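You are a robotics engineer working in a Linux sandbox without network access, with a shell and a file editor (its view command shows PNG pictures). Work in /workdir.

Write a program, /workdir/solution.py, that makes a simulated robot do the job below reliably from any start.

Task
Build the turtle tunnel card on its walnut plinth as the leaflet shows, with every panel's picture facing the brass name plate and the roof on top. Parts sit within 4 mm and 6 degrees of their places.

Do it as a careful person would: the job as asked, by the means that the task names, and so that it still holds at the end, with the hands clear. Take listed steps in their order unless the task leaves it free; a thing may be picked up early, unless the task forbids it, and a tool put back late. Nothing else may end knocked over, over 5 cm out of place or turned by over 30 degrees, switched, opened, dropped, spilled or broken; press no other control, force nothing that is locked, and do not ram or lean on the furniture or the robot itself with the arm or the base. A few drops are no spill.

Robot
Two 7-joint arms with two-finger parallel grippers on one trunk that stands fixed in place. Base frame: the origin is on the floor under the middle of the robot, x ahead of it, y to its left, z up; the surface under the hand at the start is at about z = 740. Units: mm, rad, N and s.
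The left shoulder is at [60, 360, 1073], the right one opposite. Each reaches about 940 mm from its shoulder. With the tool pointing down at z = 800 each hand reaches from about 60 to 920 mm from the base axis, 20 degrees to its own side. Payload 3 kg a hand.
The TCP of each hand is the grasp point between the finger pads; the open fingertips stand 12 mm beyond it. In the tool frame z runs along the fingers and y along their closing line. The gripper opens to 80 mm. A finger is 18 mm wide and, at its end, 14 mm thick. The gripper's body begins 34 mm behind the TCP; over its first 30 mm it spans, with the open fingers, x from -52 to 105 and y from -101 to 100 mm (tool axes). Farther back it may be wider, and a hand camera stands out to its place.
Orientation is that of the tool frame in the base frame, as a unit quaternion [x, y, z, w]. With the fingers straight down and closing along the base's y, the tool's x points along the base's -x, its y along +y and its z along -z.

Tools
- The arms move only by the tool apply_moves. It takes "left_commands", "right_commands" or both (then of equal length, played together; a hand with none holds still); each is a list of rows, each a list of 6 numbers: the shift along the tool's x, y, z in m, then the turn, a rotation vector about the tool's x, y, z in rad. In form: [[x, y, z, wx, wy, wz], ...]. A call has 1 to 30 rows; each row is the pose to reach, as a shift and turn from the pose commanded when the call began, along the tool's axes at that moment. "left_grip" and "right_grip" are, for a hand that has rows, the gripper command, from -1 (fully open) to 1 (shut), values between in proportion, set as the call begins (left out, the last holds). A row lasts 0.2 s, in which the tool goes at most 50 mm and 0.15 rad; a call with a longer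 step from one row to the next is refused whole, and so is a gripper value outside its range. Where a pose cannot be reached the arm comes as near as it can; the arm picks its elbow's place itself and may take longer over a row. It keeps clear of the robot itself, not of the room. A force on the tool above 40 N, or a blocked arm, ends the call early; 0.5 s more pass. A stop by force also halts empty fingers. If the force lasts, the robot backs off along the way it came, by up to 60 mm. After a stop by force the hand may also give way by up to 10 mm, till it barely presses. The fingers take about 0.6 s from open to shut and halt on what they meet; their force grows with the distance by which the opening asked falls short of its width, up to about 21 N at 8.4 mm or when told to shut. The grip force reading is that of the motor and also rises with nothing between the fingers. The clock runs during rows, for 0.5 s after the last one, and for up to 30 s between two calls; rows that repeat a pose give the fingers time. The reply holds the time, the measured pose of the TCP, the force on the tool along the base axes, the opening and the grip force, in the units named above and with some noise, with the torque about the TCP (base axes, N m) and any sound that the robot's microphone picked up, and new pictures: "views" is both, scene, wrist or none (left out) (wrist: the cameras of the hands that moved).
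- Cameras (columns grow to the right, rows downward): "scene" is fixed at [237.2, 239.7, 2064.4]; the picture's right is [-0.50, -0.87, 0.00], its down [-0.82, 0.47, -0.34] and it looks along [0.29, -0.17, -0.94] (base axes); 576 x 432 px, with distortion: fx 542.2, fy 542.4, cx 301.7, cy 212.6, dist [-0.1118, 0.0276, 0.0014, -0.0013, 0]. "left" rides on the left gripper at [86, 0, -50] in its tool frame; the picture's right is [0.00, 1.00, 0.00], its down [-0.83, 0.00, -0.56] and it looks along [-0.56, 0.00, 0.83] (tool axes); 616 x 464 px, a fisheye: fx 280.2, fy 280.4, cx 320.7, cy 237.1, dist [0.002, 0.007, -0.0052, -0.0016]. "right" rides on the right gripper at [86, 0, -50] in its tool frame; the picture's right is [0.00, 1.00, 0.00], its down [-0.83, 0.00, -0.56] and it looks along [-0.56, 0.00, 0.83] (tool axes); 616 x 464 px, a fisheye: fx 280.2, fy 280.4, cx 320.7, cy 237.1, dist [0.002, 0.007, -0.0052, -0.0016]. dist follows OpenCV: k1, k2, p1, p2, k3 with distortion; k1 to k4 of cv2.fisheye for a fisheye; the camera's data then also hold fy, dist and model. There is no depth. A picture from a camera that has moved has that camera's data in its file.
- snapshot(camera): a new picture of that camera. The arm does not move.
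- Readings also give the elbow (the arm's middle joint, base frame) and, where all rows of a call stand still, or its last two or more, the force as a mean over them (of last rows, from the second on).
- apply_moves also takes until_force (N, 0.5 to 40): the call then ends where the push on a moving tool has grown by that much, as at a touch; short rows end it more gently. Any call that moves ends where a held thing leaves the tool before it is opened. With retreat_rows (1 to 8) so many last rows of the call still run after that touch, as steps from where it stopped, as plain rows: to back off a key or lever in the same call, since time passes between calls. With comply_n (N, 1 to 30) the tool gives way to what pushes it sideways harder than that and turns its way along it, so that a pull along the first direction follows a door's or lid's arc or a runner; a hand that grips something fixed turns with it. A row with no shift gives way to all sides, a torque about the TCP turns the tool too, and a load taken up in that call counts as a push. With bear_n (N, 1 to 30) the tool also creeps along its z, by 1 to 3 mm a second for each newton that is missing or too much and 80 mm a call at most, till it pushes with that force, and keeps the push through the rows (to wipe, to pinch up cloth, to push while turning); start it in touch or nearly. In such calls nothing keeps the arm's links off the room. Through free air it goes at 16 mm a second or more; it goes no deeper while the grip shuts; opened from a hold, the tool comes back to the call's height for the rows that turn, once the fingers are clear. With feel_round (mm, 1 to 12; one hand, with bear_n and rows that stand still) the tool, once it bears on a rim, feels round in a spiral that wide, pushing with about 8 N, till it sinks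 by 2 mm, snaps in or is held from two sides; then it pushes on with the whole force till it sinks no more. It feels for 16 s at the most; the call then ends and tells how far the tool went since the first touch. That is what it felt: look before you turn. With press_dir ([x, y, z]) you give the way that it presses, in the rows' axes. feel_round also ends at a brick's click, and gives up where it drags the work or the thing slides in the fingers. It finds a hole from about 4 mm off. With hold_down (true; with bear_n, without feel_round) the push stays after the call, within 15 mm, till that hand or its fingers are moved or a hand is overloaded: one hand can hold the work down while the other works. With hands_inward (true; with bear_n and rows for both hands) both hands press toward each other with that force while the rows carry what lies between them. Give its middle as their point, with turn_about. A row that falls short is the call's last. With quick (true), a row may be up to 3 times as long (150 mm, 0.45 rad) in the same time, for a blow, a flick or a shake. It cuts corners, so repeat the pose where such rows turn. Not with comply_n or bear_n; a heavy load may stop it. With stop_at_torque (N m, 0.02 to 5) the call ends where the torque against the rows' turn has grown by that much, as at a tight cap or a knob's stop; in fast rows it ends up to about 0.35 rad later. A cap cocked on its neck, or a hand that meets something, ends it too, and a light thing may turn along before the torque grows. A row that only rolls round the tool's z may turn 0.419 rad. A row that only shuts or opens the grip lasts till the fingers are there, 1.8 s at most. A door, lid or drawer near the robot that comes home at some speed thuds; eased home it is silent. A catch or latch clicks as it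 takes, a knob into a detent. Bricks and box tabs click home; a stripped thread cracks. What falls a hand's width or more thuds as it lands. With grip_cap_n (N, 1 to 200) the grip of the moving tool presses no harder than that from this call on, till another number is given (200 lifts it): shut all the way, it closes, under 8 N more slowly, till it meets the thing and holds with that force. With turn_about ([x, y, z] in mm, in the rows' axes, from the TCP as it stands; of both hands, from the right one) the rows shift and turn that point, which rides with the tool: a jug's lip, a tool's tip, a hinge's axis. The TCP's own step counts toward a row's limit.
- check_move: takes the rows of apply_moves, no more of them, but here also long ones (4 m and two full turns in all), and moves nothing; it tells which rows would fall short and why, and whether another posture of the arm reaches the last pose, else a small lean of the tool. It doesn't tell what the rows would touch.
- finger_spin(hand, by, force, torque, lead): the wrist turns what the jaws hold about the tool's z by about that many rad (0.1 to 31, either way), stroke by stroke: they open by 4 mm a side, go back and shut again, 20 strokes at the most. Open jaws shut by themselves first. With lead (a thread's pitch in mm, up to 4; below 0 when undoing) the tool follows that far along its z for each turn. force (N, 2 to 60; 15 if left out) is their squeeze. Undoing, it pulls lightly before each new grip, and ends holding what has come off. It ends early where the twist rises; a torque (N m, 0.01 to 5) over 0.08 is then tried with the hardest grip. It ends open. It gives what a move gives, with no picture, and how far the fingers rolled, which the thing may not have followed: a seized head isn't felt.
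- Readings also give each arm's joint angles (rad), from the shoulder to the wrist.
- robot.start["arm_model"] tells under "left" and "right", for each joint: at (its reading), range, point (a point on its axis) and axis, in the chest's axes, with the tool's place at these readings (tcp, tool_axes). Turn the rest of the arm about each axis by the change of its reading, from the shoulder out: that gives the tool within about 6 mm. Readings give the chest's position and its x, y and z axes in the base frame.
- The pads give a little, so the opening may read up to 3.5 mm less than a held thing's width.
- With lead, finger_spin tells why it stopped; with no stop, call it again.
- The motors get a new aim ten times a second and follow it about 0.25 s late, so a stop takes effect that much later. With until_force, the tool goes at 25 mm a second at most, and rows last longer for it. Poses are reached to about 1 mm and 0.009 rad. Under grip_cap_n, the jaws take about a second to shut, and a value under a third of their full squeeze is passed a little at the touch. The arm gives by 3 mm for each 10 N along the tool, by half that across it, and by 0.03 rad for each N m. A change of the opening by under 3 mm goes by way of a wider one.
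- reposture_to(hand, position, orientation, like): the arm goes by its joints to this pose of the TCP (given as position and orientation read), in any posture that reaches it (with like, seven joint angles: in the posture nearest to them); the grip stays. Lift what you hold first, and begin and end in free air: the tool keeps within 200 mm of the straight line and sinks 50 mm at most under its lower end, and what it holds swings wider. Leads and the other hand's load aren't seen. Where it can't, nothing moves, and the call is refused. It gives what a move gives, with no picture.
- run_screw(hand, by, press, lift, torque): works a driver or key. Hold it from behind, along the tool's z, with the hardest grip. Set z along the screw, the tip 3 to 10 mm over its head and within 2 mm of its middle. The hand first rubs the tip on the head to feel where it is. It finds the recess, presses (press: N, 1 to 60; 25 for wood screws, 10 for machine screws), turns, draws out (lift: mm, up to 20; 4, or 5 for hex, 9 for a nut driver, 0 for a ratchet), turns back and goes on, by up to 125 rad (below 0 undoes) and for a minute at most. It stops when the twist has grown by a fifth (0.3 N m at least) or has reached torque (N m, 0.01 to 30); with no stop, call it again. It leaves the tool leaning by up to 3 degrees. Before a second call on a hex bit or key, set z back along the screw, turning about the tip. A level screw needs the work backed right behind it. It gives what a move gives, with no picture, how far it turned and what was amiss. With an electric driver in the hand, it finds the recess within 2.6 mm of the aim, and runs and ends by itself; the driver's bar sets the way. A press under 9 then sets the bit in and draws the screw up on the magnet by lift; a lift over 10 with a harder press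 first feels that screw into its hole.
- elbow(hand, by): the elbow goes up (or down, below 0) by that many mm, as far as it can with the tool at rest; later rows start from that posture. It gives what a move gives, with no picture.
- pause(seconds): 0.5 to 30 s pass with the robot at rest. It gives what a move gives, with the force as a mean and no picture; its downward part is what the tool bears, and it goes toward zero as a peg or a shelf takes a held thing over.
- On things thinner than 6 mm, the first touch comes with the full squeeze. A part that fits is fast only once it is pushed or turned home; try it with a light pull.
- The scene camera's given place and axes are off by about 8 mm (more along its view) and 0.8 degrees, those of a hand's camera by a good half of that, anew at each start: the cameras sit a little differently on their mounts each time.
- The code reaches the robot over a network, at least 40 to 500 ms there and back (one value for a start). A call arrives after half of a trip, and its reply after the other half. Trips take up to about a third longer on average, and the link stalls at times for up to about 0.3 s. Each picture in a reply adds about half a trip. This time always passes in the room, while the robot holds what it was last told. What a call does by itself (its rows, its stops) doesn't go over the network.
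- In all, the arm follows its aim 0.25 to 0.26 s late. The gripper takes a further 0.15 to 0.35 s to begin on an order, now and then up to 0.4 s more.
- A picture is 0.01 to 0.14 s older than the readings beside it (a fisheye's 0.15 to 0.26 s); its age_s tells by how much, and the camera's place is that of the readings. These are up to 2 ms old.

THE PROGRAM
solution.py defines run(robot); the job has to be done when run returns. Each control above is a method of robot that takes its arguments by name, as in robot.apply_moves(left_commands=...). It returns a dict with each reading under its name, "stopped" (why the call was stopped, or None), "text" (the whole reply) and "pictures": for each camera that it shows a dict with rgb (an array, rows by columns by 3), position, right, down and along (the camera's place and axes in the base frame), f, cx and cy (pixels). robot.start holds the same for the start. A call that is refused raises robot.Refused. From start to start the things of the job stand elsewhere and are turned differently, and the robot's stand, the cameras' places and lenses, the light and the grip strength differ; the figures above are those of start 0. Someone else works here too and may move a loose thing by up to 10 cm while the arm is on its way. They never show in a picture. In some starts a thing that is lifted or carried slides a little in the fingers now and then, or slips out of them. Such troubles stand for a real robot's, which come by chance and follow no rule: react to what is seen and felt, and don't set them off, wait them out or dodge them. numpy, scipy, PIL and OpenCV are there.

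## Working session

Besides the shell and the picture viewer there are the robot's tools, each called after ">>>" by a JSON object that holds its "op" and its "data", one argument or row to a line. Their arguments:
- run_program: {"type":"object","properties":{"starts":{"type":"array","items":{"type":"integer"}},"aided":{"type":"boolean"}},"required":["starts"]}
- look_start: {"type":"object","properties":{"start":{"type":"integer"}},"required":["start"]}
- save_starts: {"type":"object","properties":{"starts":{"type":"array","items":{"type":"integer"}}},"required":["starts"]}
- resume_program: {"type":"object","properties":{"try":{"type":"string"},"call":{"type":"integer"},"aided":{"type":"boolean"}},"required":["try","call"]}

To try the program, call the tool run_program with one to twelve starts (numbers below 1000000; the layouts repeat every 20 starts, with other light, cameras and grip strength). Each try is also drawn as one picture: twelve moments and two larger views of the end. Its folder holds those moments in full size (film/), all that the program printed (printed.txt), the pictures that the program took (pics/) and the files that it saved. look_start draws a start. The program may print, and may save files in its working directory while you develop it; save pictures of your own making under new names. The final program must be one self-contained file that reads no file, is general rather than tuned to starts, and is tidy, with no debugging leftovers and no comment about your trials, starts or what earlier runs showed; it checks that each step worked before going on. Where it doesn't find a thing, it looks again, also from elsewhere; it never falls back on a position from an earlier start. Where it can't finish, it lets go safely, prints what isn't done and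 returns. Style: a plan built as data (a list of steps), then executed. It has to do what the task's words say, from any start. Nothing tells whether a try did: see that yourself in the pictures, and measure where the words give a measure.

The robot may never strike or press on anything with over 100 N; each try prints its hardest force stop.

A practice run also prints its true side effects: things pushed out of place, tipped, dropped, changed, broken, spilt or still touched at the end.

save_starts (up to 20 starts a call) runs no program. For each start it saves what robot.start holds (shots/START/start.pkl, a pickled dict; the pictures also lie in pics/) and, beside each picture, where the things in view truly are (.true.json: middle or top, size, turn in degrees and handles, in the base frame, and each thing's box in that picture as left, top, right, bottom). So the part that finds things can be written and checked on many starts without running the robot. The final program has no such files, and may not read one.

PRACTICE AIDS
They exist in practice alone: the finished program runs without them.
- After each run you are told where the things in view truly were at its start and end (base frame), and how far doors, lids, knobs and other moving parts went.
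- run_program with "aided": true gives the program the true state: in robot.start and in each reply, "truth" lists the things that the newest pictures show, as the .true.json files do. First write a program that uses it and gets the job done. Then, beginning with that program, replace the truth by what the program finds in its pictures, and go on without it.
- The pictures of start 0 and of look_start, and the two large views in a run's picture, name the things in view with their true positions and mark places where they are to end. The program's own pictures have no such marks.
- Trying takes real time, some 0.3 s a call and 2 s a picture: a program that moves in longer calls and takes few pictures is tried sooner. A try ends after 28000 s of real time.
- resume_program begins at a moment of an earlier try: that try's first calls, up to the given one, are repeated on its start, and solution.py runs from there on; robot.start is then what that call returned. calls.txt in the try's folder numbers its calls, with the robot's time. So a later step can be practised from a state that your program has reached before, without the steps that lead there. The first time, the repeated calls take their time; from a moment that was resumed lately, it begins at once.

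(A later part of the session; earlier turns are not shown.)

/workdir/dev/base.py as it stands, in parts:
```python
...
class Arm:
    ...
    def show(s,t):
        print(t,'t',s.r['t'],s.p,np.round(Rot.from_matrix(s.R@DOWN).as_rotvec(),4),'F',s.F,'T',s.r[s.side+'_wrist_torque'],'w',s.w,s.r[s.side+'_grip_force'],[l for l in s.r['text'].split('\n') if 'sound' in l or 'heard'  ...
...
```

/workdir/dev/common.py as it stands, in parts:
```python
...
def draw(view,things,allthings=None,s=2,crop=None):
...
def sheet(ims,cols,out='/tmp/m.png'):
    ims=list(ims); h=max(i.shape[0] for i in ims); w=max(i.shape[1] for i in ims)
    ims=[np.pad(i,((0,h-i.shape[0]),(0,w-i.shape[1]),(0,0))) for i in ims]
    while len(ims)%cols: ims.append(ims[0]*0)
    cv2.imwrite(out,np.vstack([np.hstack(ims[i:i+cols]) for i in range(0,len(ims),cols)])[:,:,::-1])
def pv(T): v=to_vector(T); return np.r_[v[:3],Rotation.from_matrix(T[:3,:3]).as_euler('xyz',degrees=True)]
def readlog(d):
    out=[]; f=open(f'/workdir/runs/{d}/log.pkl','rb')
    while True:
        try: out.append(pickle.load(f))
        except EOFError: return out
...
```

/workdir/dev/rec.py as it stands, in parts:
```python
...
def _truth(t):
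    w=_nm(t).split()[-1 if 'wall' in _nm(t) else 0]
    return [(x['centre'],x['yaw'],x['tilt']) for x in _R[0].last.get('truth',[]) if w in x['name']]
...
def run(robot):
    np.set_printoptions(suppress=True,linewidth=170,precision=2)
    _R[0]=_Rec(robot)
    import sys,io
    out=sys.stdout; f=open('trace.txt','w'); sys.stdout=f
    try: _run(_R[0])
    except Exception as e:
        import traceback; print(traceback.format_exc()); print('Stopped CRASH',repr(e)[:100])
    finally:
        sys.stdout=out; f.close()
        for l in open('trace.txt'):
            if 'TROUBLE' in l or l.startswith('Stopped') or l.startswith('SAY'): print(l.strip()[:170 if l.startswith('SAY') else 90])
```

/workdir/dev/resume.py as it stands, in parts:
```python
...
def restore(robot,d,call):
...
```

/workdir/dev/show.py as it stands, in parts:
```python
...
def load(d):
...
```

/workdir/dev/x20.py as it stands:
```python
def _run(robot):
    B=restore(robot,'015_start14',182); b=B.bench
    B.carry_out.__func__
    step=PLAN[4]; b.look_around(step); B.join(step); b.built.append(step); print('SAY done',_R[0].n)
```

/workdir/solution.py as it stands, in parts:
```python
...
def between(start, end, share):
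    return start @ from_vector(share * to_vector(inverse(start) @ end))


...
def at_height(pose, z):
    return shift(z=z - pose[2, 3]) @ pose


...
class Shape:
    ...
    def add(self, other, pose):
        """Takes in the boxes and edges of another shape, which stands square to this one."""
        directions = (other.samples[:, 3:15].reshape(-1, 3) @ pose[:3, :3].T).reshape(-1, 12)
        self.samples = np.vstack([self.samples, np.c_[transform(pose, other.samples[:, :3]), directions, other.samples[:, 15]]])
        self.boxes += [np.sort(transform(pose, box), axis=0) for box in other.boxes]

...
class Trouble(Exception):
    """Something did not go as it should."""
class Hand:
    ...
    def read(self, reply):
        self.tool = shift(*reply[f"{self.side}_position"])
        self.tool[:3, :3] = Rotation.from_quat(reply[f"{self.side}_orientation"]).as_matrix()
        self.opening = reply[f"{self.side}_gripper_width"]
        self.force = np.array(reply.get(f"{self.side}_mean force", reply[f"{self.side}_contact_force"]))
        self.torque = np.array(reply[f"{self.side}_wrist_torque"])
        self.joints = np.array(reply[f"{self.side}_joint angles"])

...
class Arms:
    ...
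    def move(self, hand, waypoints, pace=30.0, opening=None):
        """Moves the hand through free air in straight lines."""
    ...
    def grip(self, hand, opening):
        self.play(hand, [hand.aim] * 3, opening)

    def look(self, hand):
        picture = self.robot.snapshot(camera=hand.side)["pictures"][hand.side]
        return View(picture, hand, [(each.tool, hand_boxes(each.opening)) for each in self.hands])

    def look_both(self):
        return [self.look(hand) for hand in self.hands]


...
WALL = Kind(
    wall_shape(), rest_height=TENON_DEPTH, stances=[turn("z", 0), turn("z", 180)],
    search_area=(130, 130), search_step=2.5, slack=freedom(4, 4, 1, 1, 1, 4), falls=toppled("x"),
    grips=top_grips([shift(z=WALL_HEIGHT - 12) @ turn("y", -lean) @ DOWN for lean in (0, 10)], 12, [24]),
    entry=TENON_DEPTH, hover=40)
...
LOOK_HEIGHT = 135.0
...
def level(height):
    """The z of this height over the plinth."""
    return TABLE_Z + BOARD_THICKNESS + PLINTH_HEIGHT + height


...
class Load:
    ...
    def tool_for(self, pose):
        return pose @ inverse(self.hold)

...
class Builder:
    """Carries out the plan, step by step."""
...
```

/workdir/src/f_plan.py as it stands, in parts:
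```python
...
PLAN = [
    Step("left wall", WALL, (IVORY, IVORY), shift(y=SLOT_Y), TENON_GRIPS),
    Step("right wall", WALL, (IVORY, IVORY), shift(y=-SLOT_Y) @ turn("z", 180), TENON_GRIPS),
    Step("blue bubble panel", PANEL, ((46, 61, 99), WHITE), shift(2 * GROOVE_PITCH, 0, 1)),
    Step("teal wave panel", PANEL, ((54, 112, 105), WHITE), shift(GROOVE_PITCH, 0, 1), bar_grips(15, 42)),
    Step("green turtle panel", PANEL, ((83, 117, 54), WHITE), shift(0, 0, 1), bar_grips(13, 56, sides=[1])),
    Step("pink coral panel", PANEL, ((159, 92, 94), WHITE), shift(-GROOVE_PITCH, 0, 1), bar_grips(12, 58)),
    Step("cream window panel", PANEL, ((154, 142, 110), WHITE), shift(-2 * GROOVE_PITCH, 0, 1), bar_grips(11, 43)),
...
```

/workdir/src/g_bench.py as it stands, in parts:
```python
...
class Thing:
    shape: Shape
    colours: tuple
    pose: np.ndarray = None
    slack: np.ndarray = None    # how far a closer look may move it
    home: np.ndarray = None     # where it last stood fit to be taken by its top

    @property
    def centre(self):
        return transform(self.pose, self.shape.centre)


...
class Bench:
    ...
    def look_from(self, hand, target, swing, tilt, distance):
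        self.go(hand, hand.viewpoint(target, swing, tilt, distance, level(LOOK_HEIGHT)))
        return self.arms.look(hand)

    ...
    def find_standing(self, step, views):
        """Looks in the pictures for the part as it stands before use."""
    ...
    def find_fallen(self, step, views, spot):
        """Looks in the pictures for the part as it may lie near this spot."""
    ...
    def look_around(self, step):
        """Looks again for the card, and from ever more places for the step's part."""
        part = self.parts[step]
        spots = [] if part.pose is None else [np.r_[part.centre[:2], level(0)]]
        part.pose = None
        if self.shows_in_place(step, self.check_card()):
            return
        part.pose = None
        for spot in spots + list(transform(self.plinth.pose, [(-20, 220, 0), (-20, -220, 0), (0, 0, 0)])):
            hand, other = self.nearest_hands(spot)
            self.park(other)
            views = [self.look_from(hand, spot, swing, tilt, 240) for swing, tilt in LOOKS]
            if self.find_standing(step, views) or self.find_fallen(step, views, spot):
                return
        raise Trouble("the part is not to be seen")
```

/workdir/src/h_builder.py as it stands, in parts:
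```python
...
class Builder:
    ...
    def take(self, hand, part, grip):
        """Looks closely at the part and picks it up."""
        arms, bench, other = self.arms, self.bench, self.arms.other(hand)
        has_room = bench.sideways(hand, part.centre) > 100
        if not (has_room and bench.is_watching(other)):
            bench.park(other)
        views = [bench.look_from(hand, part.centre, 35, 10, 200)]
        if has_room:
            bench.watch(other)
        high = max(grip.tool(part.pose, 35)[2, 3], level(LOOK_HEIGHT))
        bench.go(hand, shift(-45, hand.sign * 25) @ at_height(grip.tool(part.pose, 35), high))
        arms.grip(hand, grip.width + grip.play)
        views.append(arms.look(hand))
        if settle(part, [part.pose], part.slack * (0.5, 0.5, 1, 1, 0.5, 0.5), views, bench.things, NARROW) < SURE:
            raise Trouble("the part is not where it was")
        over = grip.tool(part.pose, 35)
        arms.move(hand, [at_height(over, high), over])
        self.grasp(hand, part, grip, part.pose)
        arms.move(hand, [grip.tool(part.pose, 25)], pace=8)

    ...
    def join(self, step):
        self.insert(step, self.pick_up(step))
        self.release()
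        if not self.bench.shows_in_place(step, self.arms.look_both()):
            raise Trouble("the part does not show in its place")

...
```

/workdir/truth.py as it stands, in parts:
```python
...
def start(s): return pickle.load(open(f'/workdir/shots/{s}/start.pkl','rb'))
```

>>> {"op": "resume_program", "data": {
  "try": "015_start14",
  "call": 182,
  "aided": true
}}

```text
start 14: the program ran to its end; ended at 433 s after 32 calls; force stops 0; side effects: none; picture: runs/033_start14/film.png
truly, at the start (base frame, mm): grooved side wall middle [722.0, 104.0, 805.0], turned -90.0 degrees; grooved side wall middle [722.0, -144.0, 805.0], turned 90.0 degrees; cream window panel middle [770.0, -252.0, 791.0], turned -90.0 degrees; pink coral panel middle [589.0, 212.0, 791.0], turned -90.0 degrees; green turtle panel middle [770.0, 212.0, 791.0], turned -90.0 degrees; teal wave panel middle [700.0, -252.0, 791.0], turned -90.0 degrees; blue bubble panel middle [680.0, 212.0, 791.0], turned -90.0 degrees; walnut roof middle [564.0, -213.0, 764.0], turned -21.0 degrees; walnut plinth middle [680.0, -20.0, 763.0], turned -90.0 degrees; tunnel card board middle [677.0, -20.0, 752.0], turned -90.0 degrees; tunnel card leaflet middle [942.0, -20.0, 873.0], turned -90.0 degrees
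truly, at the end (base frame, mm): grooved side wall middle [686.0, 37.0, 813.0], turned -90.0 degrees; grooved side wall middle [686.0, -77.0, 813.0], turned 90.0 degrees; cream window panel middle [770.0, -252.0, 791.0], turned -90.0 degrees; pink coral panel middle [589.0, 212.0, 791.0], turned -90.0 degrees; green turtle panel middle [730.0, 217.0, 758.0], turned -89.0 degrees; teal wave panel middle [704.0, -20.0, 815.0], turned -90.0 degrees; blue bubble panel middle [722.0, -19.0, 815.0], turned -90.0 degrees; walnut roof middle [564.0, -213.0, 764.0], turned -21.0 degrees; walnut plinth middle [679.0, -20.0, 763.0], turned -90.0 degrees; tunnel card board middle [677.0, -20.0, 752.0], turned -90.0 degrees; tunnel card leaflet middle [942.0, -20.0, 873.0], turned -90.0 degrees
[32] TROUBLE the fingers did not get hold of the part
Stopped CRASH Trouble('the fingers did not get hold of the part')
```

```bash
cd /workdir; cut -c1-220 runs/033_start14/trace.txt | head -20
```

```text
   [11] settle card       [686.47 -20.25 773.96  -0.    -0.    -0.27] sup 0.85 col 0.52 moved [0.41 0.44]
   [11] measure green turt [-0.08 -0.    0.67  0.51 -0.44 -0.51] sup 0.41 moved [0.34 0.84] col 0.05 plinth [686.47 -20.25  -0.27]
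   [21] settle green turt [ 50.11 238.23 -22.82  -0.13  -7.01   1.29] sup 0.30 col 0.27 moved [2.76 3.27]
   [21] settle green turt [  82.12  237.97   -9.58  179.87  -80.71 -178.92] sup 0.92 col 0.91 moved [ 7.18 12.74] c [730.25 216.86 757.92] [([730.0, 217.0, 758.0], -89.0, 99)]
== green turtle panel [21 t=378.6 cpu=44] left [  4.   48.5  56.    0.   84.  180. ] 8
   [29] settle green turt [  80.96  237.7   -10.04 -176.24  -79.29  177.43] sup 0.90 col 0.78 moved [1.28 1.58] c [729.26 216.4  756.49] [([730.0, 217.0, 758.0], -89.0, 99)]
   [31 t=430.9] left at [709.5 265.1 768.4] F [0.4 0.3 0.1] w 20.8 STOP stopped in row 8 (left hand): the force on the tool changed by as much as was asked; the c
   [32] TROUBLE the fingers did not get hold of the part
Traceback (most recent call last):
  File "solution.py", line 1351, in run
    try: _run(_R[0])
         ~~~~^^^^^^^
  File "solution.py", line 1389, in _run
    step=PLAN[4]; b.look_around(step); B.join(step); b.built.append(step); print('SAY done',_R[0].n)
                                       ~~~~~~^^^^^^
  File "solution.py", line 1252, in join
    self.insert(step, self.pick_up(step))
                      ~~~~~~~~~~~~^^^^^^
  File "solution.py", line 1165, in pick_up
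    self.take(hand, part, grip)
```

```bash
cd /workdir; sed -i 's/bar_grips(13, 56, sides=\[1\])/bar_grips(13, 44, sides=[1])/; s/bar_grips(12, 58))/bar_grips(12, 53, sides=[-1]))/' src/f_plan.py; cat src/*.py dev/rec.py dev/resume.py dev/x20.py > solution.py
```

```text
(no output)
```

>>> {"op": "resume_program", "data": {
  "try": "015_start14",
  "call": 182,
  "aided": true
}}

```text
start 14: the program ran to its end; ended at 433 s after 32 calls; force stops 0; side effects: none; picture: runs/034_start14/film.png
truly, at the start (base frame, mm): grooved side wall middle [722.0, 104.0, 805.0], turned -90.0 degrees; grooved side wall middle [722.0, -144.0, 805.0], turned 90.0 degrees; cream window panel middle [770.0, -252.0, 791.0], turned -90.0 degrees; pink coral panel middle [589.0, 212.0, 791.0], turned -90.0 degrees; green turtle panel middle [770.0, 212.0, 791.0], turned -90.0 degrees; teal wave panel middle [700.0, -252.0, 791.0], turned -90.0 degrees; blue bubble panel middle [680.0, 212.0, 791.0], turned -90.0 degrees; walnut roof middle [564.0, -213.0, 764.0], turned -21.0 degrees; walnut plinth middle [680.0, -20.0, 763.0], turned -90.0 degrees; tunnel card board middle [677.0, -20.0, 752.0], turned -90.0 degrees; tunnel card leaflet middle [942.0, -20.0, 873.0], turned -90.0 degrees
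truly, at the end (base frame, mm): grooved side wall middle [686.0, 37.0, 813.0], turned -90.0 degrees; grooved side wall middle [686.0, -77.0, 813.0], turned 90.0 degrees; cream window panel middle [769.0, -252.0, 791.0], turned -90.0 degrees; pink coral panel middle [589.0, 212.0, 791.0], turned -90.0 degrees; green turtle panel middle [730.0, 217.0, 758.0], turned -89.0 degrees; teal wave panel middle [704.0, -20.0, 815.0], turned -90.0 degrees; blue bubble panel middle [722.0, -19.0, 815.0], turned -90.0 degrees; walnut roof middle [564.0, -213.0, 764.0], turned -21.0 degrees; walnut plinth middle [679.0, -20.0, 763.0], turned -90.0 degrees; tunnel card board middle [677.0, -20.0, 752.0], turned -90.0 degrees; tunnel card leaflet middle [942.0, -20.0, 873.0], turned -90.0 degrees
[32] TROUBLE the fingers did not get hold of the part
Stopped CRASH Trouble('the fingers did not get hold of the part')
```

```bash
cd /workdir; cut -c1-220 runs/034_start14/trace.txt | sed -n 5,30p
```

```text
== green turtle panel [21 t=378.6 cpu=47] left [  4.   48.5  44.    0.   84.  180. ] 8
   [29] settle green turt [  80.89  237.81  -11.54 -167.66  -79.08  168.98] sup 0.83 col 0.79 moved [2.72 2.51] c [728.87 216.52 755.01] [([730.0, 217.0, 758.0], -89.0, 99)]
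   [31 t=431.1] left at [720.9 265.2 764.9] F [ 0.1 -0.3  0.4] w 20.8 STOP stopped in row 9 (left hand): the force on the tool changed by as much as was asked; the c
   [32] TROUBLE the fingers did not get hold of the part
Traceback (most recent call last):
  File "solution.py", line 1351, in run
    try: _run(_R[0])
         ~~~~^^^^^^^
  File "solution.py", line 1389, in _run
    step=PLAN[4]; b.look_around(step); B.join(step); b.built.append(step); print('SAY done',_R[0].n)
                                       ~~~~~~^^^^^^
  File "solution.py", line 1252, in join
    self.insert(step, self.pick_up(step))
                      ~~~~~~~~~~~~^^^^^^
  File "solution.py", line 1165, in pick_up
    self.take(hand, part, grip)
    ~~~~~~~~~^^^^^^^^^^^^^^^^^^
  File "solution.py", line 1340, in _t
    print(f'== {part.name} [{_R[0].n} t={_R[0].t} cpu={_tm.process_time():.0f}]',hand.side,_pv(grip.pose),grip.play); return _take(s,hand,part,grip)
                                                                                                                             ~~~~~^^^^^^^^^^^^^^^^^^
  File "solution.py", line 1133, in take
    self.grasp(hand, part, grip, part.pose)
    ~~~~~~~~~~^^^^^^^^^^^^^^^^^^^^^^^^^^^^^
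  File "solution.py", line 1114, in grasp
    raise Trouble("the fingers did not get hold of the part")
<run_path>.Trouble: the fingers did not get hold of the part
```

```bash
cd /workdir/dev; cat > t26.py <<'E'
from show import *
import show
def load2(d):
    log=readlog(d); s0=pickle.load(open(f'/workdir/runs/{d}/start0.pkl','rb')); log[0]=s0
    old=show.readlog; show.readlog=lambda _:log; r=load(d); show.readlog=old; return r
if __name__=='__main__':
    log,arms,vs,things=load2('034_start14'); print(sorted(vs))
    k=sorted(vs)[-2:]; th=things(31); th0=things(22)
    sheet([np.ascontiguousarray(draw(vs[i],[t[5]],t,s=2)) for t in (th,th0) for i in k],2)
    for i in k: print(pv(vs[i].tool),vs[i].picture.get('age_s'))
E
python t26.py
```

```text
[6, 11, 15, 17, 19, 21, 23, 29]
[690.   235.5  908.9  176.13   9.13 144.75] 0.231
[674.1  289.9  908.7  179.98  -3.78   0.69] 0.229
```

View /tmp/m.png

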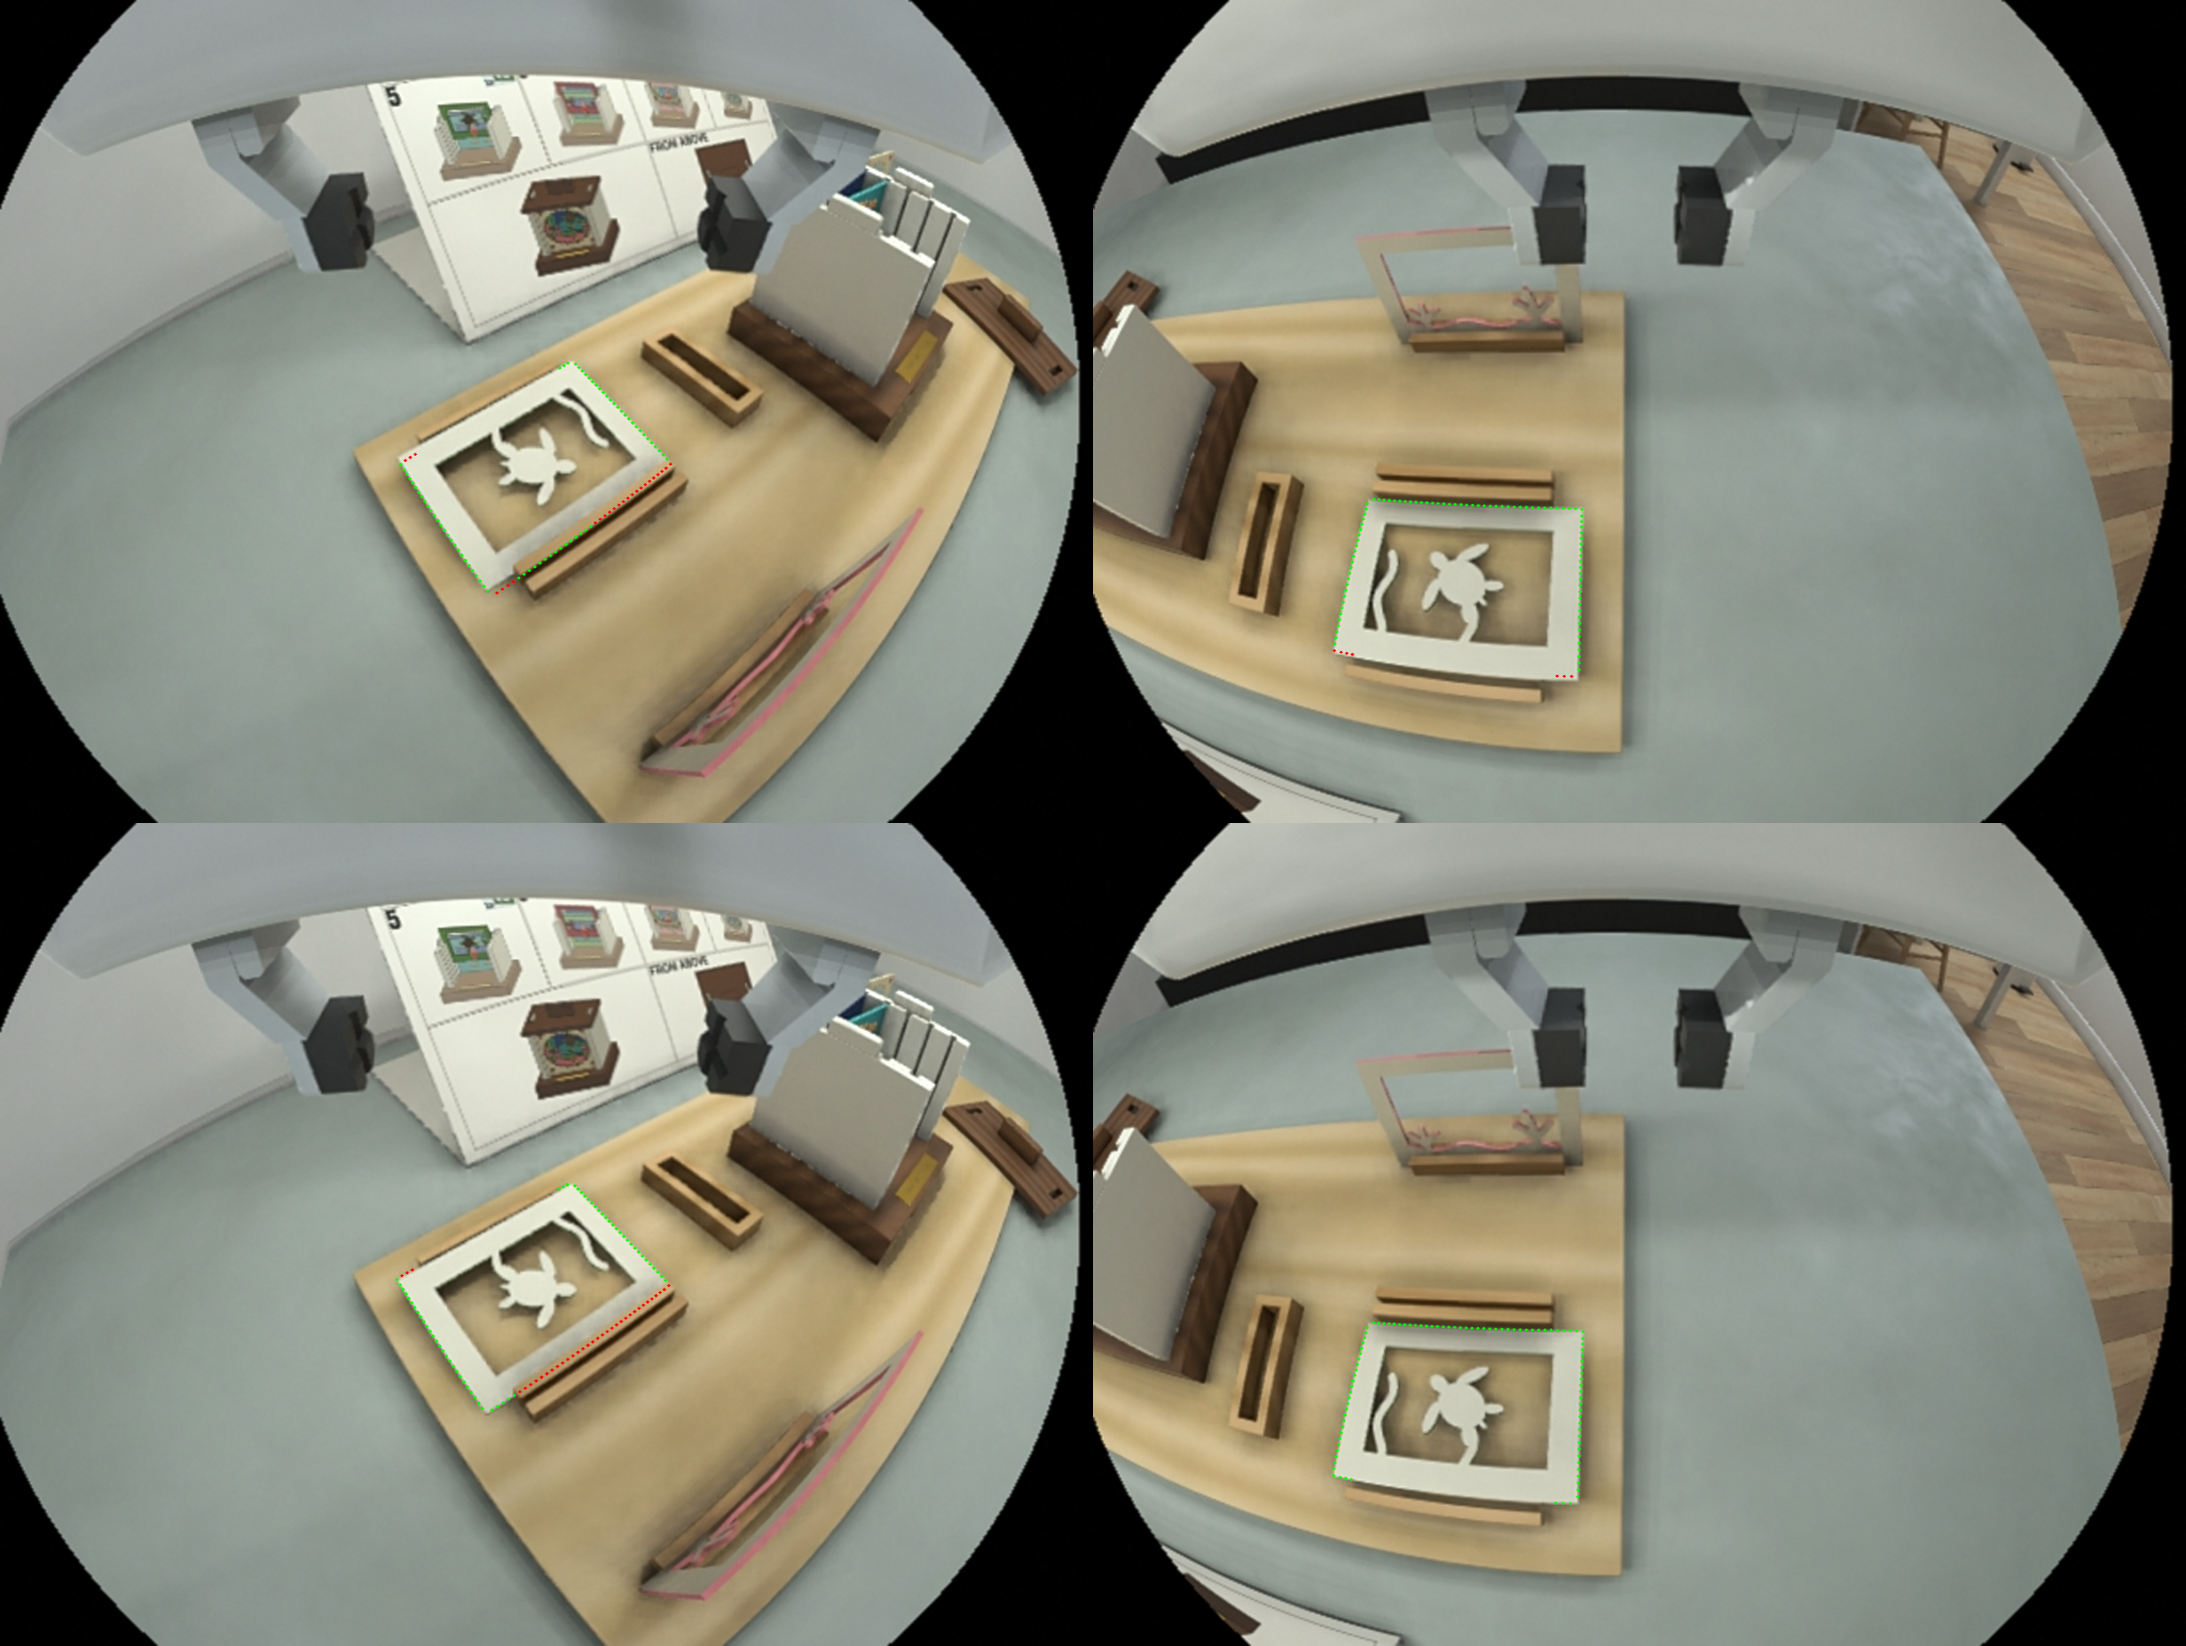

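```bash
cd /workdir; python - <<'E'
p='src/g_bench.py'; s=open(p).read()
s=s.replace('''    home: np.ndarray = None ''','''    views: list = ()            # that showed it since it was last lost
    home: np.ndarray = None ''')
s=s.replace('''            if self.find_standing(step, views) or self.find_fallen(step, views, spot):
                return
''','''            if self.find_standing(step, views) or self.find_fallen(step, views, spot):
                part.views = views
                return
''')
open(p,'w').write(s)
p='src/h_builder.py'; s=open(p).read()
s=s.replace("views = [bench.look_from(hand, part.centre, 35, 10, 200)]","views = [*part.views, bench.look_from(hand, part.centre, 35, 10, 200)]")
open(p,'w').write(s)
p='src/f_plan.py'; s=open(p).read()
s=s.replace("spare=9","spare=11")
open(p,'w').write(s)
E
cat > dev/x20.py <<'E'
def _run(robot):
    B=restore(robot,'015_start14',182); b=B.bench
    step=PLAN[4]; b.look_around(step)
    try: B.join(step); print('SAY done',_R[0].n)
    except Trouble: b.arms.look_both()
E
cat src/*.py dev/rec.py dev/resume.py dev/x20.py > solution.py
```

```text
(no output)
```

>>> {"op": "resume_program", "data": {
  "try": "015_start14",
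  "call": 182,
  "aided": true
}}

```text
start 14: the program ran to its end; ended at 506 s after 68 calls; force stops 0; side effects: none; picture: runs/035_start14/film.png
truly, at the start (base frame, mm): grooved side wall middle [722.0, 104.0, 805.0], turned -90.0 degrees; grooved side wall middle [722.0, -144.0, 805.0], turned 90.0 degrees; cream window panel middle [770.0, -252.0, 791.0], turned -90.0 degrees; pink coral panel middle [589.0, 212.0, 791.0], turned -90.0 degrees; green turtle panel middle [770.0, 212.0, 791.0], turned -90.0 degrees; teal wave panel middle [700.0, -252.0, 791.0], turned -90.0 degrees; blue bubble panel middle [680.0, 212.0, 791.0], turned -90.0 degrees; walnut roof middle [564.0, -213.0, 764.0], turned -21.0 degrees; walnut plinth middle [680.0, -20.0, 763.0], turned -90.0 degrees; tunnel card board middle [677.0, -20.0, 752.0], turned -90.0 degrees; tunnel card leaflet middle [942.0, -20.0, 873.0], turned -90.0 degrees
truly, at the end (base frame, mm): grooved side wall middle [686.0, 37.0, 813.0], turned -90.0 degrees; grooved side wall middle [686.0, -76.0, 813.0], turned 90.0 degrees; cream window panel middle [769.0, -252.0, 791.0], turned -90.0 degrees; pink coral panel middle [588.0, 212.0, 791.0], turned -90.0 degrees; green turtle panel middle [687.0, -20.0, 815.0], turned -90.0 degrees; teal wave panel middle [704.0, -20.0, 815.0], turned -90.0 degrees; blue bubble panel middle [722.0, -19.0, 815.0], turned -90.0 degrees; walnut roof middle [564.0, -213.0, 764.0], turned -21.0 degrees; walnut plinth middle [679.0, -20.0, 763.0], turned -90.0 degrees; tunnel card board middle [677.0, -20.0, 752.0], turned -90.0 degrees; tunnel card leaflet middle [942.0, -20.0, 873.0], turned -90.0 degrees
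SAY done 68
```

```bash
cd /workdir; cut -c1-200 runs/035_start14/trace.txt | sed -n 5,30p
```

```text
== green turtle panel [21 t=378.0 cpu=58] left [  4.   48.5  44.    0.   84.  180. ] 8
   [29] settle green turt [  82.66  236.91   -9.61 -178.8   -80.38  179.47] sup 0.87 col 0.89 moved [0.08 0.07] c [730.03 216.83 757.67] [([730.0, 217.0, 758.0], -89.0, 99)]
   [31 t=431.8] left at [724.5 265.2 763.9] F [ 0.4 -0.4  0.6] w 20.9 STOP stopped in row 11 (left hand): the force on the tool changed by as much as was asked; the 
   [32 t=433.6] left at [724.6 265.3 763.9] F [ 0.4  0.2 -0.9] w 12.1 
   [40] settle green turt [-159.62   29.18  141.98    0.21   -8.54   79.69] sup 0.97 col 0.50 moved [5.63 2.3 ] c [526.37   3.6  955.49] [([526.0, 4.0, 955.0], -10.0, 9)]
   [44 t=460.1] right at [525.6  -1.5 991.2] F [0.5 0.  0. ] w 23.8 
   [45 t=462.0] right at [525.6  -1.5 991.2] F [ 0.2 -0.8 -0.2] w 1.6 
   [56] measure green turt [  0.83  -0.05 103.47   0.29  -0.24  -0.26] sup 0.82 moved [5.03 0.18] col 0.52 plinth [686.22 -19.3    0.4 ]
   [59] measure green turt [ 0.3  -0.22 87.89  0.28 -0.09 -0.28] sup 0.83 moved [0.02 0.02] col 0.51 plinth [686.11 -19.15   0.43]
   [61 t=491.3] right at [686.4 -20.6 932.6] F [0.2 1.1 1. ] w 1.4 
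   [62 t=496.4] right at [685.9 -19.8 862.1] F [-0.2 -0.4  0.2] w 1.4 
   [63 t=499.0] right at [686.4 -20.  855.4] F [ 0.2 -1.5  1.9] w 1.4 
   [68] measure green turt [ 0.13 -0.44  0.87 -0.12  0.11 -0.48] sup 0.85 moved [0.22 0.22] col 0.74 plinth [686.17 -19.05   0.36]
SAY done 68
```

```bash
cd /workdir; cat > dev/inject.py <<'E'


# ---- development: drop parts on purpose to practise recovery
_carry=Builder.carry; _done=set(); _rng=[None]; _which=[None]
def _drop_carry(s,pose):
    part=s.load.part; hand=s.load.hand
    if _rng[0] is None:
        _rng[0]=np.random.default_rng(int(abs(s.arms.robot.start['left_position'][0]*10))+SEED)
        _which[0]=WHICH(_rng[0])
    if part.name in _done or not any(w in part.name for w in _which[0]): return _carry(s,pose)
    _done.add(part.name)
    end=s.load.tool_for(pose); high=max(end[2,3],hand.aim[2,3],level(LOOK_HEIGHT))
    a,b=at_height(hand.aim,high),at_height(end,high); u=_rng[0].uniform(*RANGE)
    way=[between(hand.aim,a,1+u)] if u<0 else [a,between(a,b,u)]
    s.arms.move(hand,way); s.arms.grip(hand,s.load.width+6); s.arms.grip(hand,0); s.arms.look(hand)
    print(f'SAY drop {part.name[:5]} u={u:.2f} [{_R[0].n}]',_truth(part))
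    raise Trouble('dropped on purpose')
Builder.carry=_drop_carry
_co=Builder.carry_out
def _go_on(s,step):
    try: _co(s,step)
    except Trouble:
        if step.kind is WALL: raise
Builder.carry_out=_go_on
TRIES=3
E
cat > dev/cfg.py <<'E'
SEED=1; RANGE=(-0.7,0.5)
WHICH=lambda r:['teal','green','pink','cream','roof']
E
cat src/*.py dev/rec.py dev/inject.py dev/cfg.py > solution.py; sed -i "s/if 'TROUBLE' in l or l.startswith('Stopped')/if ('TROUBLE' in l and 'on purpose' not in l) or l.startswith('Stopped')/" dev/rec.py solution.py; python -c "import solution"
```

```text
(no output)
```

>>> {"op": "run_program", "data": {
  "starts": [16,18],
  "aided": true
}}

```text
start 16: the program ran to its end; ended at 964 s after 526 calls; force stops 0; side effects: none; picture: runs/036_start16/film.png
truly, at the start (base frame, mm): grooved side wall middle [722.0, 104.0, 805.0], turned -90.0 degrees; grooved side wall middle [722.0, -144.0, 805.0], turned 90.0 degrees; cream window panel middle [770.0, -252.0, 791.0], turned -90.0 degrees; pink coral panel middle [589.0, 212.0, 791.0], turned -90.0 degrees; green turtle panel middle [770.0, 212.0, 791.0], turned -90.0 degrees; teal wave panel middle [700.0, -252.0, 791.0], turned -90.0 degrees; blue bubble panel middle [680.0, 212.0, 791.0], turned -90.0 degrees; walnut roof middle [587.0, -310.0, 764.0], turned -161.0 degrees; walnut plinth middle [680.0, -20.0, 763.0], turned -90.0 degrees; tunnel card board middle [677.0, -20.0, 752.0], turned -90.0 degrees
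truly, at the end (base frame, mm): grooved side wall middle [690.0, 38.0, 813.0], turned -91.0 degrees; grooved side wall middle [688.0, -75.0, 813.0], turned 89.0 degrees; cream window panel middle [653.0, -18.0, 815.0], turned -91.0 degrees; pink coral panel middle [671.0, -19.0, 815.0], turned -91.0 degrees; green turtle panel middle [689.0, -19.0, 815.0], turned -91.0 degrees; teal wave panel middle [707.0, -18.0, 815.0], turned -91.0 degrees; walnut roof middle [688.0, -19.0, 870.0], turned -91.0 degrees
SAY drop teal  u=0.23 [144] [([700.0, -207.0, 798.0], -89.0, 8)]
SAY drop green u=0.11 [211] [([719.0, 188.0, 759.0], -90.0, 80)]
SAY drop pink  u=-0.35 [302] [([592.0, 214.0, 791.0], -90.0, 0)]
SAY drop cream u=-0.27 [372] [([776.0, -251.0, 791.0], -90.0, 6)]
[406] TROUBLE the fingers did not get hold of the part
SAY drop roof u=-0.62 [473] [([589.0, -311.0, 764.0], -161.0, 0)]

start 18: the program ran to its end; ended at 998 s after 515 calls; force stops 0; side effects: none; picture: runs/036_start18/film.png
truly, at the start (base frame, mm): grooved side wall middle [672.0, 154.0, 805.0], turned -90.0 degrees; grooved side wall middle [672.0, -94.0, 805.0], turned 90.0 degrees; cream window panel middle [720.0, -202.0, 791.0], turned -90.0 degrees; pink coral panel middle [539.0, 262.0, 791.0], turned -90.0 degrees; green turtle panel middle [720.0, 262.0, 791.0], turned -90.0 degrees; teal wave panel middle [650.0, -202.0, 791.0], turned -90.0 degrees; blue bubble panel middle [630.0, 262.0, 791.0], turned -90.0 degrees; walnut roof middle [523.0, -211.0, 764.0], turned 91.0 degrees; walnut plinth middle [629.0, 30.0, 763.0], turned -90.0 degrees; tunnel card board middle [627.0, 30.0, 752.0], turned -90.0 degrees
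truly, at the end (base frame, mm): grooved side wall middle [636.0, 87.0, 813.0], turned -90.0 degrees; grooved side wall middle [637.0, -26.0, 813.0], turned 90.0 degrees; cream window panel middle [600.0, 30.0, 815.0], turned -90.0 degrees; pink coral panel middle [515.0, 212.0, 758.0], turned -91.0 degrees; green turtle panel middle [637.0, 31.0, 815.0], turned -90.0 degrees; teal wave panel middle [655.0, 30.0, 815.0], turned -90.0 degrees; walnut roof middle [637.0, 31.0, 871.0], turned 91.0 degrees
SAY drop teal  u=-0.58 [141] [([653.0, -205.0, 791.0], -90.0, 0)]
SAY drop green u=-0.04 [209] [([719.0, 268.0, 791.0], -90.0, 6)]
SAY drop pink  u=0.22 [274] [([515.0, 211.0, 758.0], -91.0, 110)]
[298] TROUBLE no grip gets at the part
[318] TROUBLE no grip gets at the part
[321] TROUBLE the pink coral panel could not be placed
SAY drop cream u=-0.23 [337] [([711.0, -201.0, 797.0], -90.0, 16)]
SAY drop roof u=0.31 [406] [([555.0, -136.0, 764.0], 91.0, 0)]
[438] TROUBLE the card is not to be seen
```

```bash
cd /workdir; grep -v " at \[\|NOTE" runs/036_start16/trace.txt | sed -n '/drop teal/,$p' | grep -v "measure.*sup 0.[789]" | cut -c1-190
```

```text
SAY drop teal  u=0.23 [144] [([700.0, -207.0, 798.0], -89.0, 8)]
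   [144] TROUBLE dropped on purpose
teal wave panel: dropped on purpose.
   [159] settle card       [687.19 -18.76 774.55  -0.01   0.    -0.39] sup 0.89 col 0.45 moved [1.66 0.05]
   [159] measure teal wave  [18.25  0.07  1.37  0.82 -0.01 -0.61] sup 0.11 moved [0.45 1.03] col 0.02 plinth [687.19 -18.76  -0.39]
   [167] settle teal wave  [  15.95 -187.48  -23.03   -0.03   -2.71    1.17] sup 0.51 col 0.25 moved [5.27 1.74]
   [167] settle teal wave  [  15.71 -181.33  -15.42    8.3    -1.81    0.49] sup 0.72 col 0.45 moved [133.55  63.44] c [ 700.42 -205.96  798.72] [([700.0, -207.0, 798.0], -89.0, 8)]
== teal wave panel [167 t=275.1 cpu=118] right [  0.    0.   75.5 180.    0.  -90. ] 22
   [174] settle teal wave  [  15.93 -181.67  -15.66    8.04   -2.07    0.58] sup 0.71 col 0.54 moved [0.47 0.38] c [ 700.46 -206.13  798.5 ] [([700.0, -207.0, 798.0], -89.0, 8)]
== green turtle panel [193 t=349.2 cpu=121] left [  0.    0.   75.5 180.    0.   90. ] 22
   [203] settle green turt [ 85.35 232.5  -24.37  -0.04  -3.91   0.68] sup 0.85 col 0.77 moved [1.62 0.39]
SAY drop green u=0.11 [211] [([719.0, 188.0, 759.0], -90.0, 80)]
   [211] TROUBLE dropped on purpose
green turtle panel: dropped on purpose.
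   [227] settle card       [686.68 -18.94 774.55  -0.01   0.    -0.26] sup 0.82 col 0.50 moved [0.58 0.03]
   [227] measure green turt [ 0.09 -0.    0.65  0.68 -0.66 -0.41] sup 0.38 moved [0.36 1.03] col 0.05 plinth [686.68 -18.94  -0.26]
   [237] settle green turt [ 21.85 206.79 -23.02  -0.02  -1.73   0.46] sup 0.30 col 0.30 moved [20.4   2.31]
   [237] settle green turt [ 71.81 206.27 -23.11   2.17 -79.48  -1.95] sup 0.92 col 0.96 moved [10.88 11.49] c [720.09 187.01 758.7 ] [([719.0, 188.0, 759.0], -90.0, 80)]
== green turtle panel [237 t=423.4 cpu=174] left [  4.   48.5  44.    0.   84.  180. ] 8
   [245] settle green turt [ 71.81 206.24 -22.84   2.24 -79.53  -2.06] sup 0.88 col 0.94 moved [0.28 0.07] c [720.08 187.   758.94] [([719.0, 188.0, 759.0], -90.0, 80)]
   [256] settle green turt [-157.06   33.54  146.64   -0.1   -11.47   80.28] sup 0.91 col 0.57 moved [1.86 0.66] c [528.34   7.51 960.39] [([527.0, 7.0, 961.0], -10.0, 11)]
== pink coral panel [284 t=538.7 cpu=181] left [  0.    0.   75.5 180.    0.   90. ] 22
   [294] settle pink coral [-93.2  232.18 -23.31  -0.04  -5.78   0.33] sup 0.89 col 0.70 moved [1.27 0.86]
SAY drop pink  u=-0.35 [302] [([592.0, 214.0, 791.0], -90.0, 0)]
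   [302] TROUBLE dropped on purpose
pink coral panel: dropped on purpose.
   [318] settle card       [687.08 -19.24 774.55  -0.01   0.    -0.23] sup 0.74 col 0.54 moved [1.22 0.14]
   [328] settle pink coral [-94.04 233.21 -23.8   -0.02  -0.58   0.57] sup 0.72 col 0.48 moved [1.53 0.81]
== pink coral panel [328 t=606.5 cpu=190] left [  0.    0.   75.5 180.    0.   90. ] 22
   [336] settle pink coral [-93.61 232.77 -24.48  -0.03  -1.41   0.72] sup 0.78 col 0.52 moved [0.92 0.84]
== cream window panel [355 t=655.9 cpu=193] right [  0.    0.   75.5 180.    0.  -90. ] 22
   [364] settle cream wind [  88.56 -232.09  -23.23    0.11   -6.28   -0.26] sup 0.82 col 0.62 moved [0.52 0.83]
SAY drop cream u=-0.27 [372] [([776.0, -251.0, 791.0], -90.0, 6)]
   [372] TROUBLE dropped on purpose
cream window panel: dropped on purpose.
   [388] settle card       [687.16 -19.97 774.55  -0.01   0.    -0.9 ] sup 0.63 col 0.57 moved [1.1  0.54]
   [388] measure cream wind [-35.     0.3    1.49   0.24   0.67  -0.71] sup 0.68 moved [0.69 0.74] col 0.08 plinth [686.65 -19.95  -0.4 ]
   [396] settle cream wind [  86.2  -229.67  -22.88   -0.05    5.03   -0.38] sup 0.57 col 0.47 moved [1.56 1.1 ]
   [396] settle cream wind [  36.62 -253.23  -22.91 -159.13   88.46 -158.75] sup 0.67 col 0.54 moved [34.92  8.59] c [ 761.5  -273.45  750.68] [([776.0, -251.0, 791.0], -90.0, 6)]
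== cream window panel [396 t=720.3 cpu=231] right [-4.  49.5 43.   0.  84.   0. ] 8
   [403] settle cream wind [  36.7  -253.23  -23.34 -160.58   89.08 -160.29] sup 0.66 col 0.51 moved [0.44 0.63] c [ 761.59 -273.5   750.65] [([776.0, -251.0, 791.0], -90.0, 6)]
   [406] TROUBLE the fingers did not get hold of the part
cream window panel: the fingers did not get hold of the part.
   [421] settle card       [687.62 -19.81 774.54  -0.01   0.    -0.4 ] sup 0.80 col 0.57 moved [0.99 0.01]
   [421] measure cream wind [-34.9    0.1    1.41   0.39   0.66  -0.45] sup 0.69 moved [0.63 0.85] col 0.11 plinth [687.   -19.84  -0.31]
   [429] settle cream wind [  88.13 -230.3   -23.24    0.02    3.08    0.25] sup 0.61 col 0.48 moved [4.93 3.09]
== cream window panel [429 t=800.6 cpu=239] right [  0.    0.   75.5 180.    0.  -90. ] 22
   [436] settle cream wind [  87.5  -230.29  -23.68    0.07    3.69    0.15] sup 0.65 col 0.53 moved [0.77 0.61]
== roof [460 t=852.7 cpu=243] right [  0.    0.   20.5 180.    0.   90. ] 26
   [465] settle roof       [ -96.79 -291.84  -22.32    0.43   -0.1   109.86] sup 0.85 col 0.69 moved [1.15 0.26] c [ 587.62 -309.9   755.28] [([587.0, -310.0, 764.0], -161.0, 0)]
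SAY drop roof u=-0.62 [473] [([589.0, -311.0, 764.0], -161.0, 0)]
   [473] TROUBLE dropped on purpose
roof: dropped on purpose.
   [489] settle card       [690.14 -18.33 774.54  -0.01   0.    -0.79] sup 0.76 col 0.64 moved [2.71 0.17]
   [489] measure roof       [-0.28 -0.66 78.37 -0.31 -0.31  0.34] sup 0.13 moved [3.7  0.55] col 0.12 plinth [690.14 -18.33  -0.79]
   [497] settle roof       [ -96.79 -293.65  -23.06    0.16    0.19  109.89] sup 0.74 col 0.69 moved [4.03 1.9 ]
== roof [497 t=909.0 cpu=258] right [  0.    0.   20.5 180.    0.   90. ] 26
   [504] settle roof       [ -96.68 -293.97  -23.03    0.08   -0.05  109.85] sup 0.78 col 0.69 moved [0.34 0.25] c [ 589.42 -310.95  754.56] [([589.0, -311.0, 764.0], -161.0, 0)]
```

```bash
cd /workdir; grep -v " at \[\|NOTE" runs/036_start18/trace.txt | sed -n '/drop pink/,$p' | grep -v "measure.*sup 0.[789]" | cut -c1-190; grep -n "\[40[0-9]" runs/036_start16/trace.txt | cut -c1-150
```

```text
SAY drop pink  u=0.22 [274] [([515.0, 211.0, 758.0], -91.0, 110)]
   [274] TROUBLE dropped on purpose
pink coral panel: dropped on purpose.
   [289] settle card       [637.44  29.8  773.79   0.01  -0.     0.11] sup 0.83 col 0.59 moved [1.46 0.3 ]
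   [298] settle pink coral [-103.27  182.02  -22.67   -0.02   -8.49    0.11] sup 0.30 col 0.29 moved [4.84 4.49]
   [298] settle pink coral [-83.56 180.59  -2.9  178.41 -69.81 179.99] sup 0.89 col 0.88 moved [1.73 2.42] c [514.85 210.99 757.1 ] [([515.0, 211.0, 758.0], -91.0, 110)]
   [298] TROUBLE no grip gets at the part
pink coral panel: no grip gets at the part.
   [308] settle card       [636.87  30.99 773.79   0.01  -0.     0.57] sup 0.80 col 0.53 moved [1.13 0.3 ]
   [318] settle pink coral [-135.02  192.02  -22.46    0.03   -5.77   -0.2 ] sup 0.39 col 0.19 moved [9.48 1.78]
   [318] settle pink coral [ -82.33  179.88   -2.34  177.83  -69.27 -179.7 ] sup 0.99 col 0.89 moved [1.32 2.28] c [514.65 211.12 757.32] [([515.0, 211.0, 758.0], -91.0, 110)]
   [318] TROUBLE no grip gets at the part
pink coral panel: no grip gets at the part.
   [321] TROUBLE the pink coral panel could not be placed
== cream window panel [321 t=609.3 cpu=199] right [  0.    0.   75.5 180.    0.  -90. ] 22
   [329] settle cream wind [  83.6  -233.47  -24.11    0.03   -5.5    -0.88] sup 0.77 col 0.61 moved [1.12 0.23]
SAY drop cream u=-0.23 [337] [([711.0, -201.0, 797.0], -90.0, 16)]
   [337] TROUBLE dropped on purpose
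cream window panel: dropped on purpose.
   [353] settle card       [636.91  29.66 773.78   0.01  -0.     0.55] sup 0.77 col 0.54 moved [1.69 0.08]
   [353] measure cream wind [-36.23  -0.04   1.11  -0.66   0.29   0.68] sup 0.22 moved [0.25 0.99] col 0.18 plinth [636.91  29.66   0.55]
   [361] settle cream wind [  73.6  -231.29  -22.46   -0.09   -8.57    0.85] sup 0.49 col 0.39 moved [7.62 4.65]
   [361] settle cream wind [  83.44 -231.5   -17.54   -0.31  -17.13   -0.34] sup 0.84 col 0.49 moved [95.83 97.13] c [ 710.79 -200.86  794.44] [([711.0, -201.0, 797.0], -90.0, 16)]
== cream window panel [361 t=670.1 cpu=251] right [  0.    0.   75.5 180.    0.  -90. ] 22
   [369] settle cream wind [  82.56 -231.02  -16.68    0.35  -16.12   -0.48] sup 0.78 col 0.51 moved [1.32 1.19] c [ 710.57 -200.83  795.5 ] [([711.0, -201.0, 797.0], -90.0, 16)]
== roof [393 t=749.8 cpu=255] right [  0.    0.   20.5 180.    0.  -90. ] 26
   [398] settle roof       [-116.88 -239.62  -23.63    0.02    0.11    0.5 ] sup 0.68 col 0.83 moved [1.17 0.19] c [ 521.88 -210.41  753.11] [([522.0, -211.0, 764.0], 91.0, 0)]
SAY drop roof u=0.31 [406] [([555.0, -136.0, 764.0], 91.0, 0)]
   [406] TROUBLE dropped on purpose
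roof: dropped on purpose.
   [422] settle card       [636.29  30.27 773.78   0.01  -0.    -0.31] sup 0.54 col 0.64 moved [0.21 0.85]
   [426] settle card       [ 604.03 -101.65  763.37   -0.      0.     36.21] sup 0.32 col 0.43 moved [60.56 41.21]
   [426] settle card       [ 544.55 -130.44  773.55    0.     -0.      0.73] sup 0.27 col 0.49 moved [9.58 4.27]
   [430] settle card       [637.04  29.79 772.48   0.    -0.     0.25] sup 0.64 col 0.47 moved [168.94   5.25]
   [430] settle card       [636.24  30.56 773.98  -0.     0.     0.2 ] sup 0.60 col 0.48 moved [186.67   4.8 ]
   [438] settle card       [636.07  29.82 772.48   0.    -0.     0.51] sup 0.44 col 0.65 moved [0.97 0.26]
   [438] TROUBLE the card is not to be seen
roof: the card is not to be seen.
   [450] settle card       [636.74  29.83 772.48   0.    -0.     0.59] sup 0.52 col 0.65 moved [0.31 0.34]
   [454] settle card       [543.71 -86.28 795.68   0.    -0.     0.83] sup 0.31 col 0.42 moved [32.16  5.83]
   [454] settle card       [ 537.84 -148.43  787.92    0.     -0.      0.68] sup 0.32 col 0.47 moved [17.78  4.32]
   [458] settle card       [ 556.35 -138.22  730.25    0.     -0.      2.9 ] sup 0.27 col 0.47 moved [47.41 12.9 ]
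   [458] settle card       [636.    31.   773.99  -0.     0.     0.21] sup 0.63 col 0.48 moved [186.96   4.79]
   [466] settle card       [635.64  31.47 773.99  -0.     0.     0.06] sup 0.65 col 0.62 moved [0.59 0.15]
   [466] measure roof       [-0.16 -0.22 81.19 -0.09  0.09  0.06] sup 0.09 moved [0.85 0.15] col 0.17 plinth [635.64  31.47   0.06]
   [475] settle roof       [ 22.96 204.79 -20.03   0.23  -8.05  -0.11] sup 0.30 col 0.28 moved [84.97 10.1 ]
   [475] settle roof       [ -1.46 129.18  34.64  30.2    0.82  -0.89] sup 0.29 col 0.34 moved [19.39 14.84] c [634.06 159.14 811.21] [([555.0, -136.0, 764.0], 91.0, 0)]
   [484] settle roof       [ -80.78 -167.24  -23.19   -0.16    0.18 -179.21] sup 0.93 col 0.89 moved [  5.05 179.21]
== roof [484 t=942.5 cpu=361] right [  0.    0.   20.5 180.    0.   90. ] 26
   [492] settle roof       [ -80.95 -167.13  -23.39   -0.19    0.12 -179.14] sup 0.89 col 0.89 moved [0.29 0.1 ] c [ 554.85 -135.76  753.6 ] [([555.0, -136.0, 764.0], 91.0, 0)]
128:   [403] settle cream wind [  36.7  -253.23  -23.34 -160.58   89.08 -160.29] sup 0.66 col 0.51 moved [0.44 0.63] c [ 761.59 -273.5   750.65] [([77
129:   [405 t=765.5] right at [ 764.  -223.1  789.8] F [-5.  -0.1  2. ] w 18.5 STOP stopped in row 2 (right hand): the force on the tool changed by as
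130:   [406] TROUBLE the fingers did not get hold of the part
```

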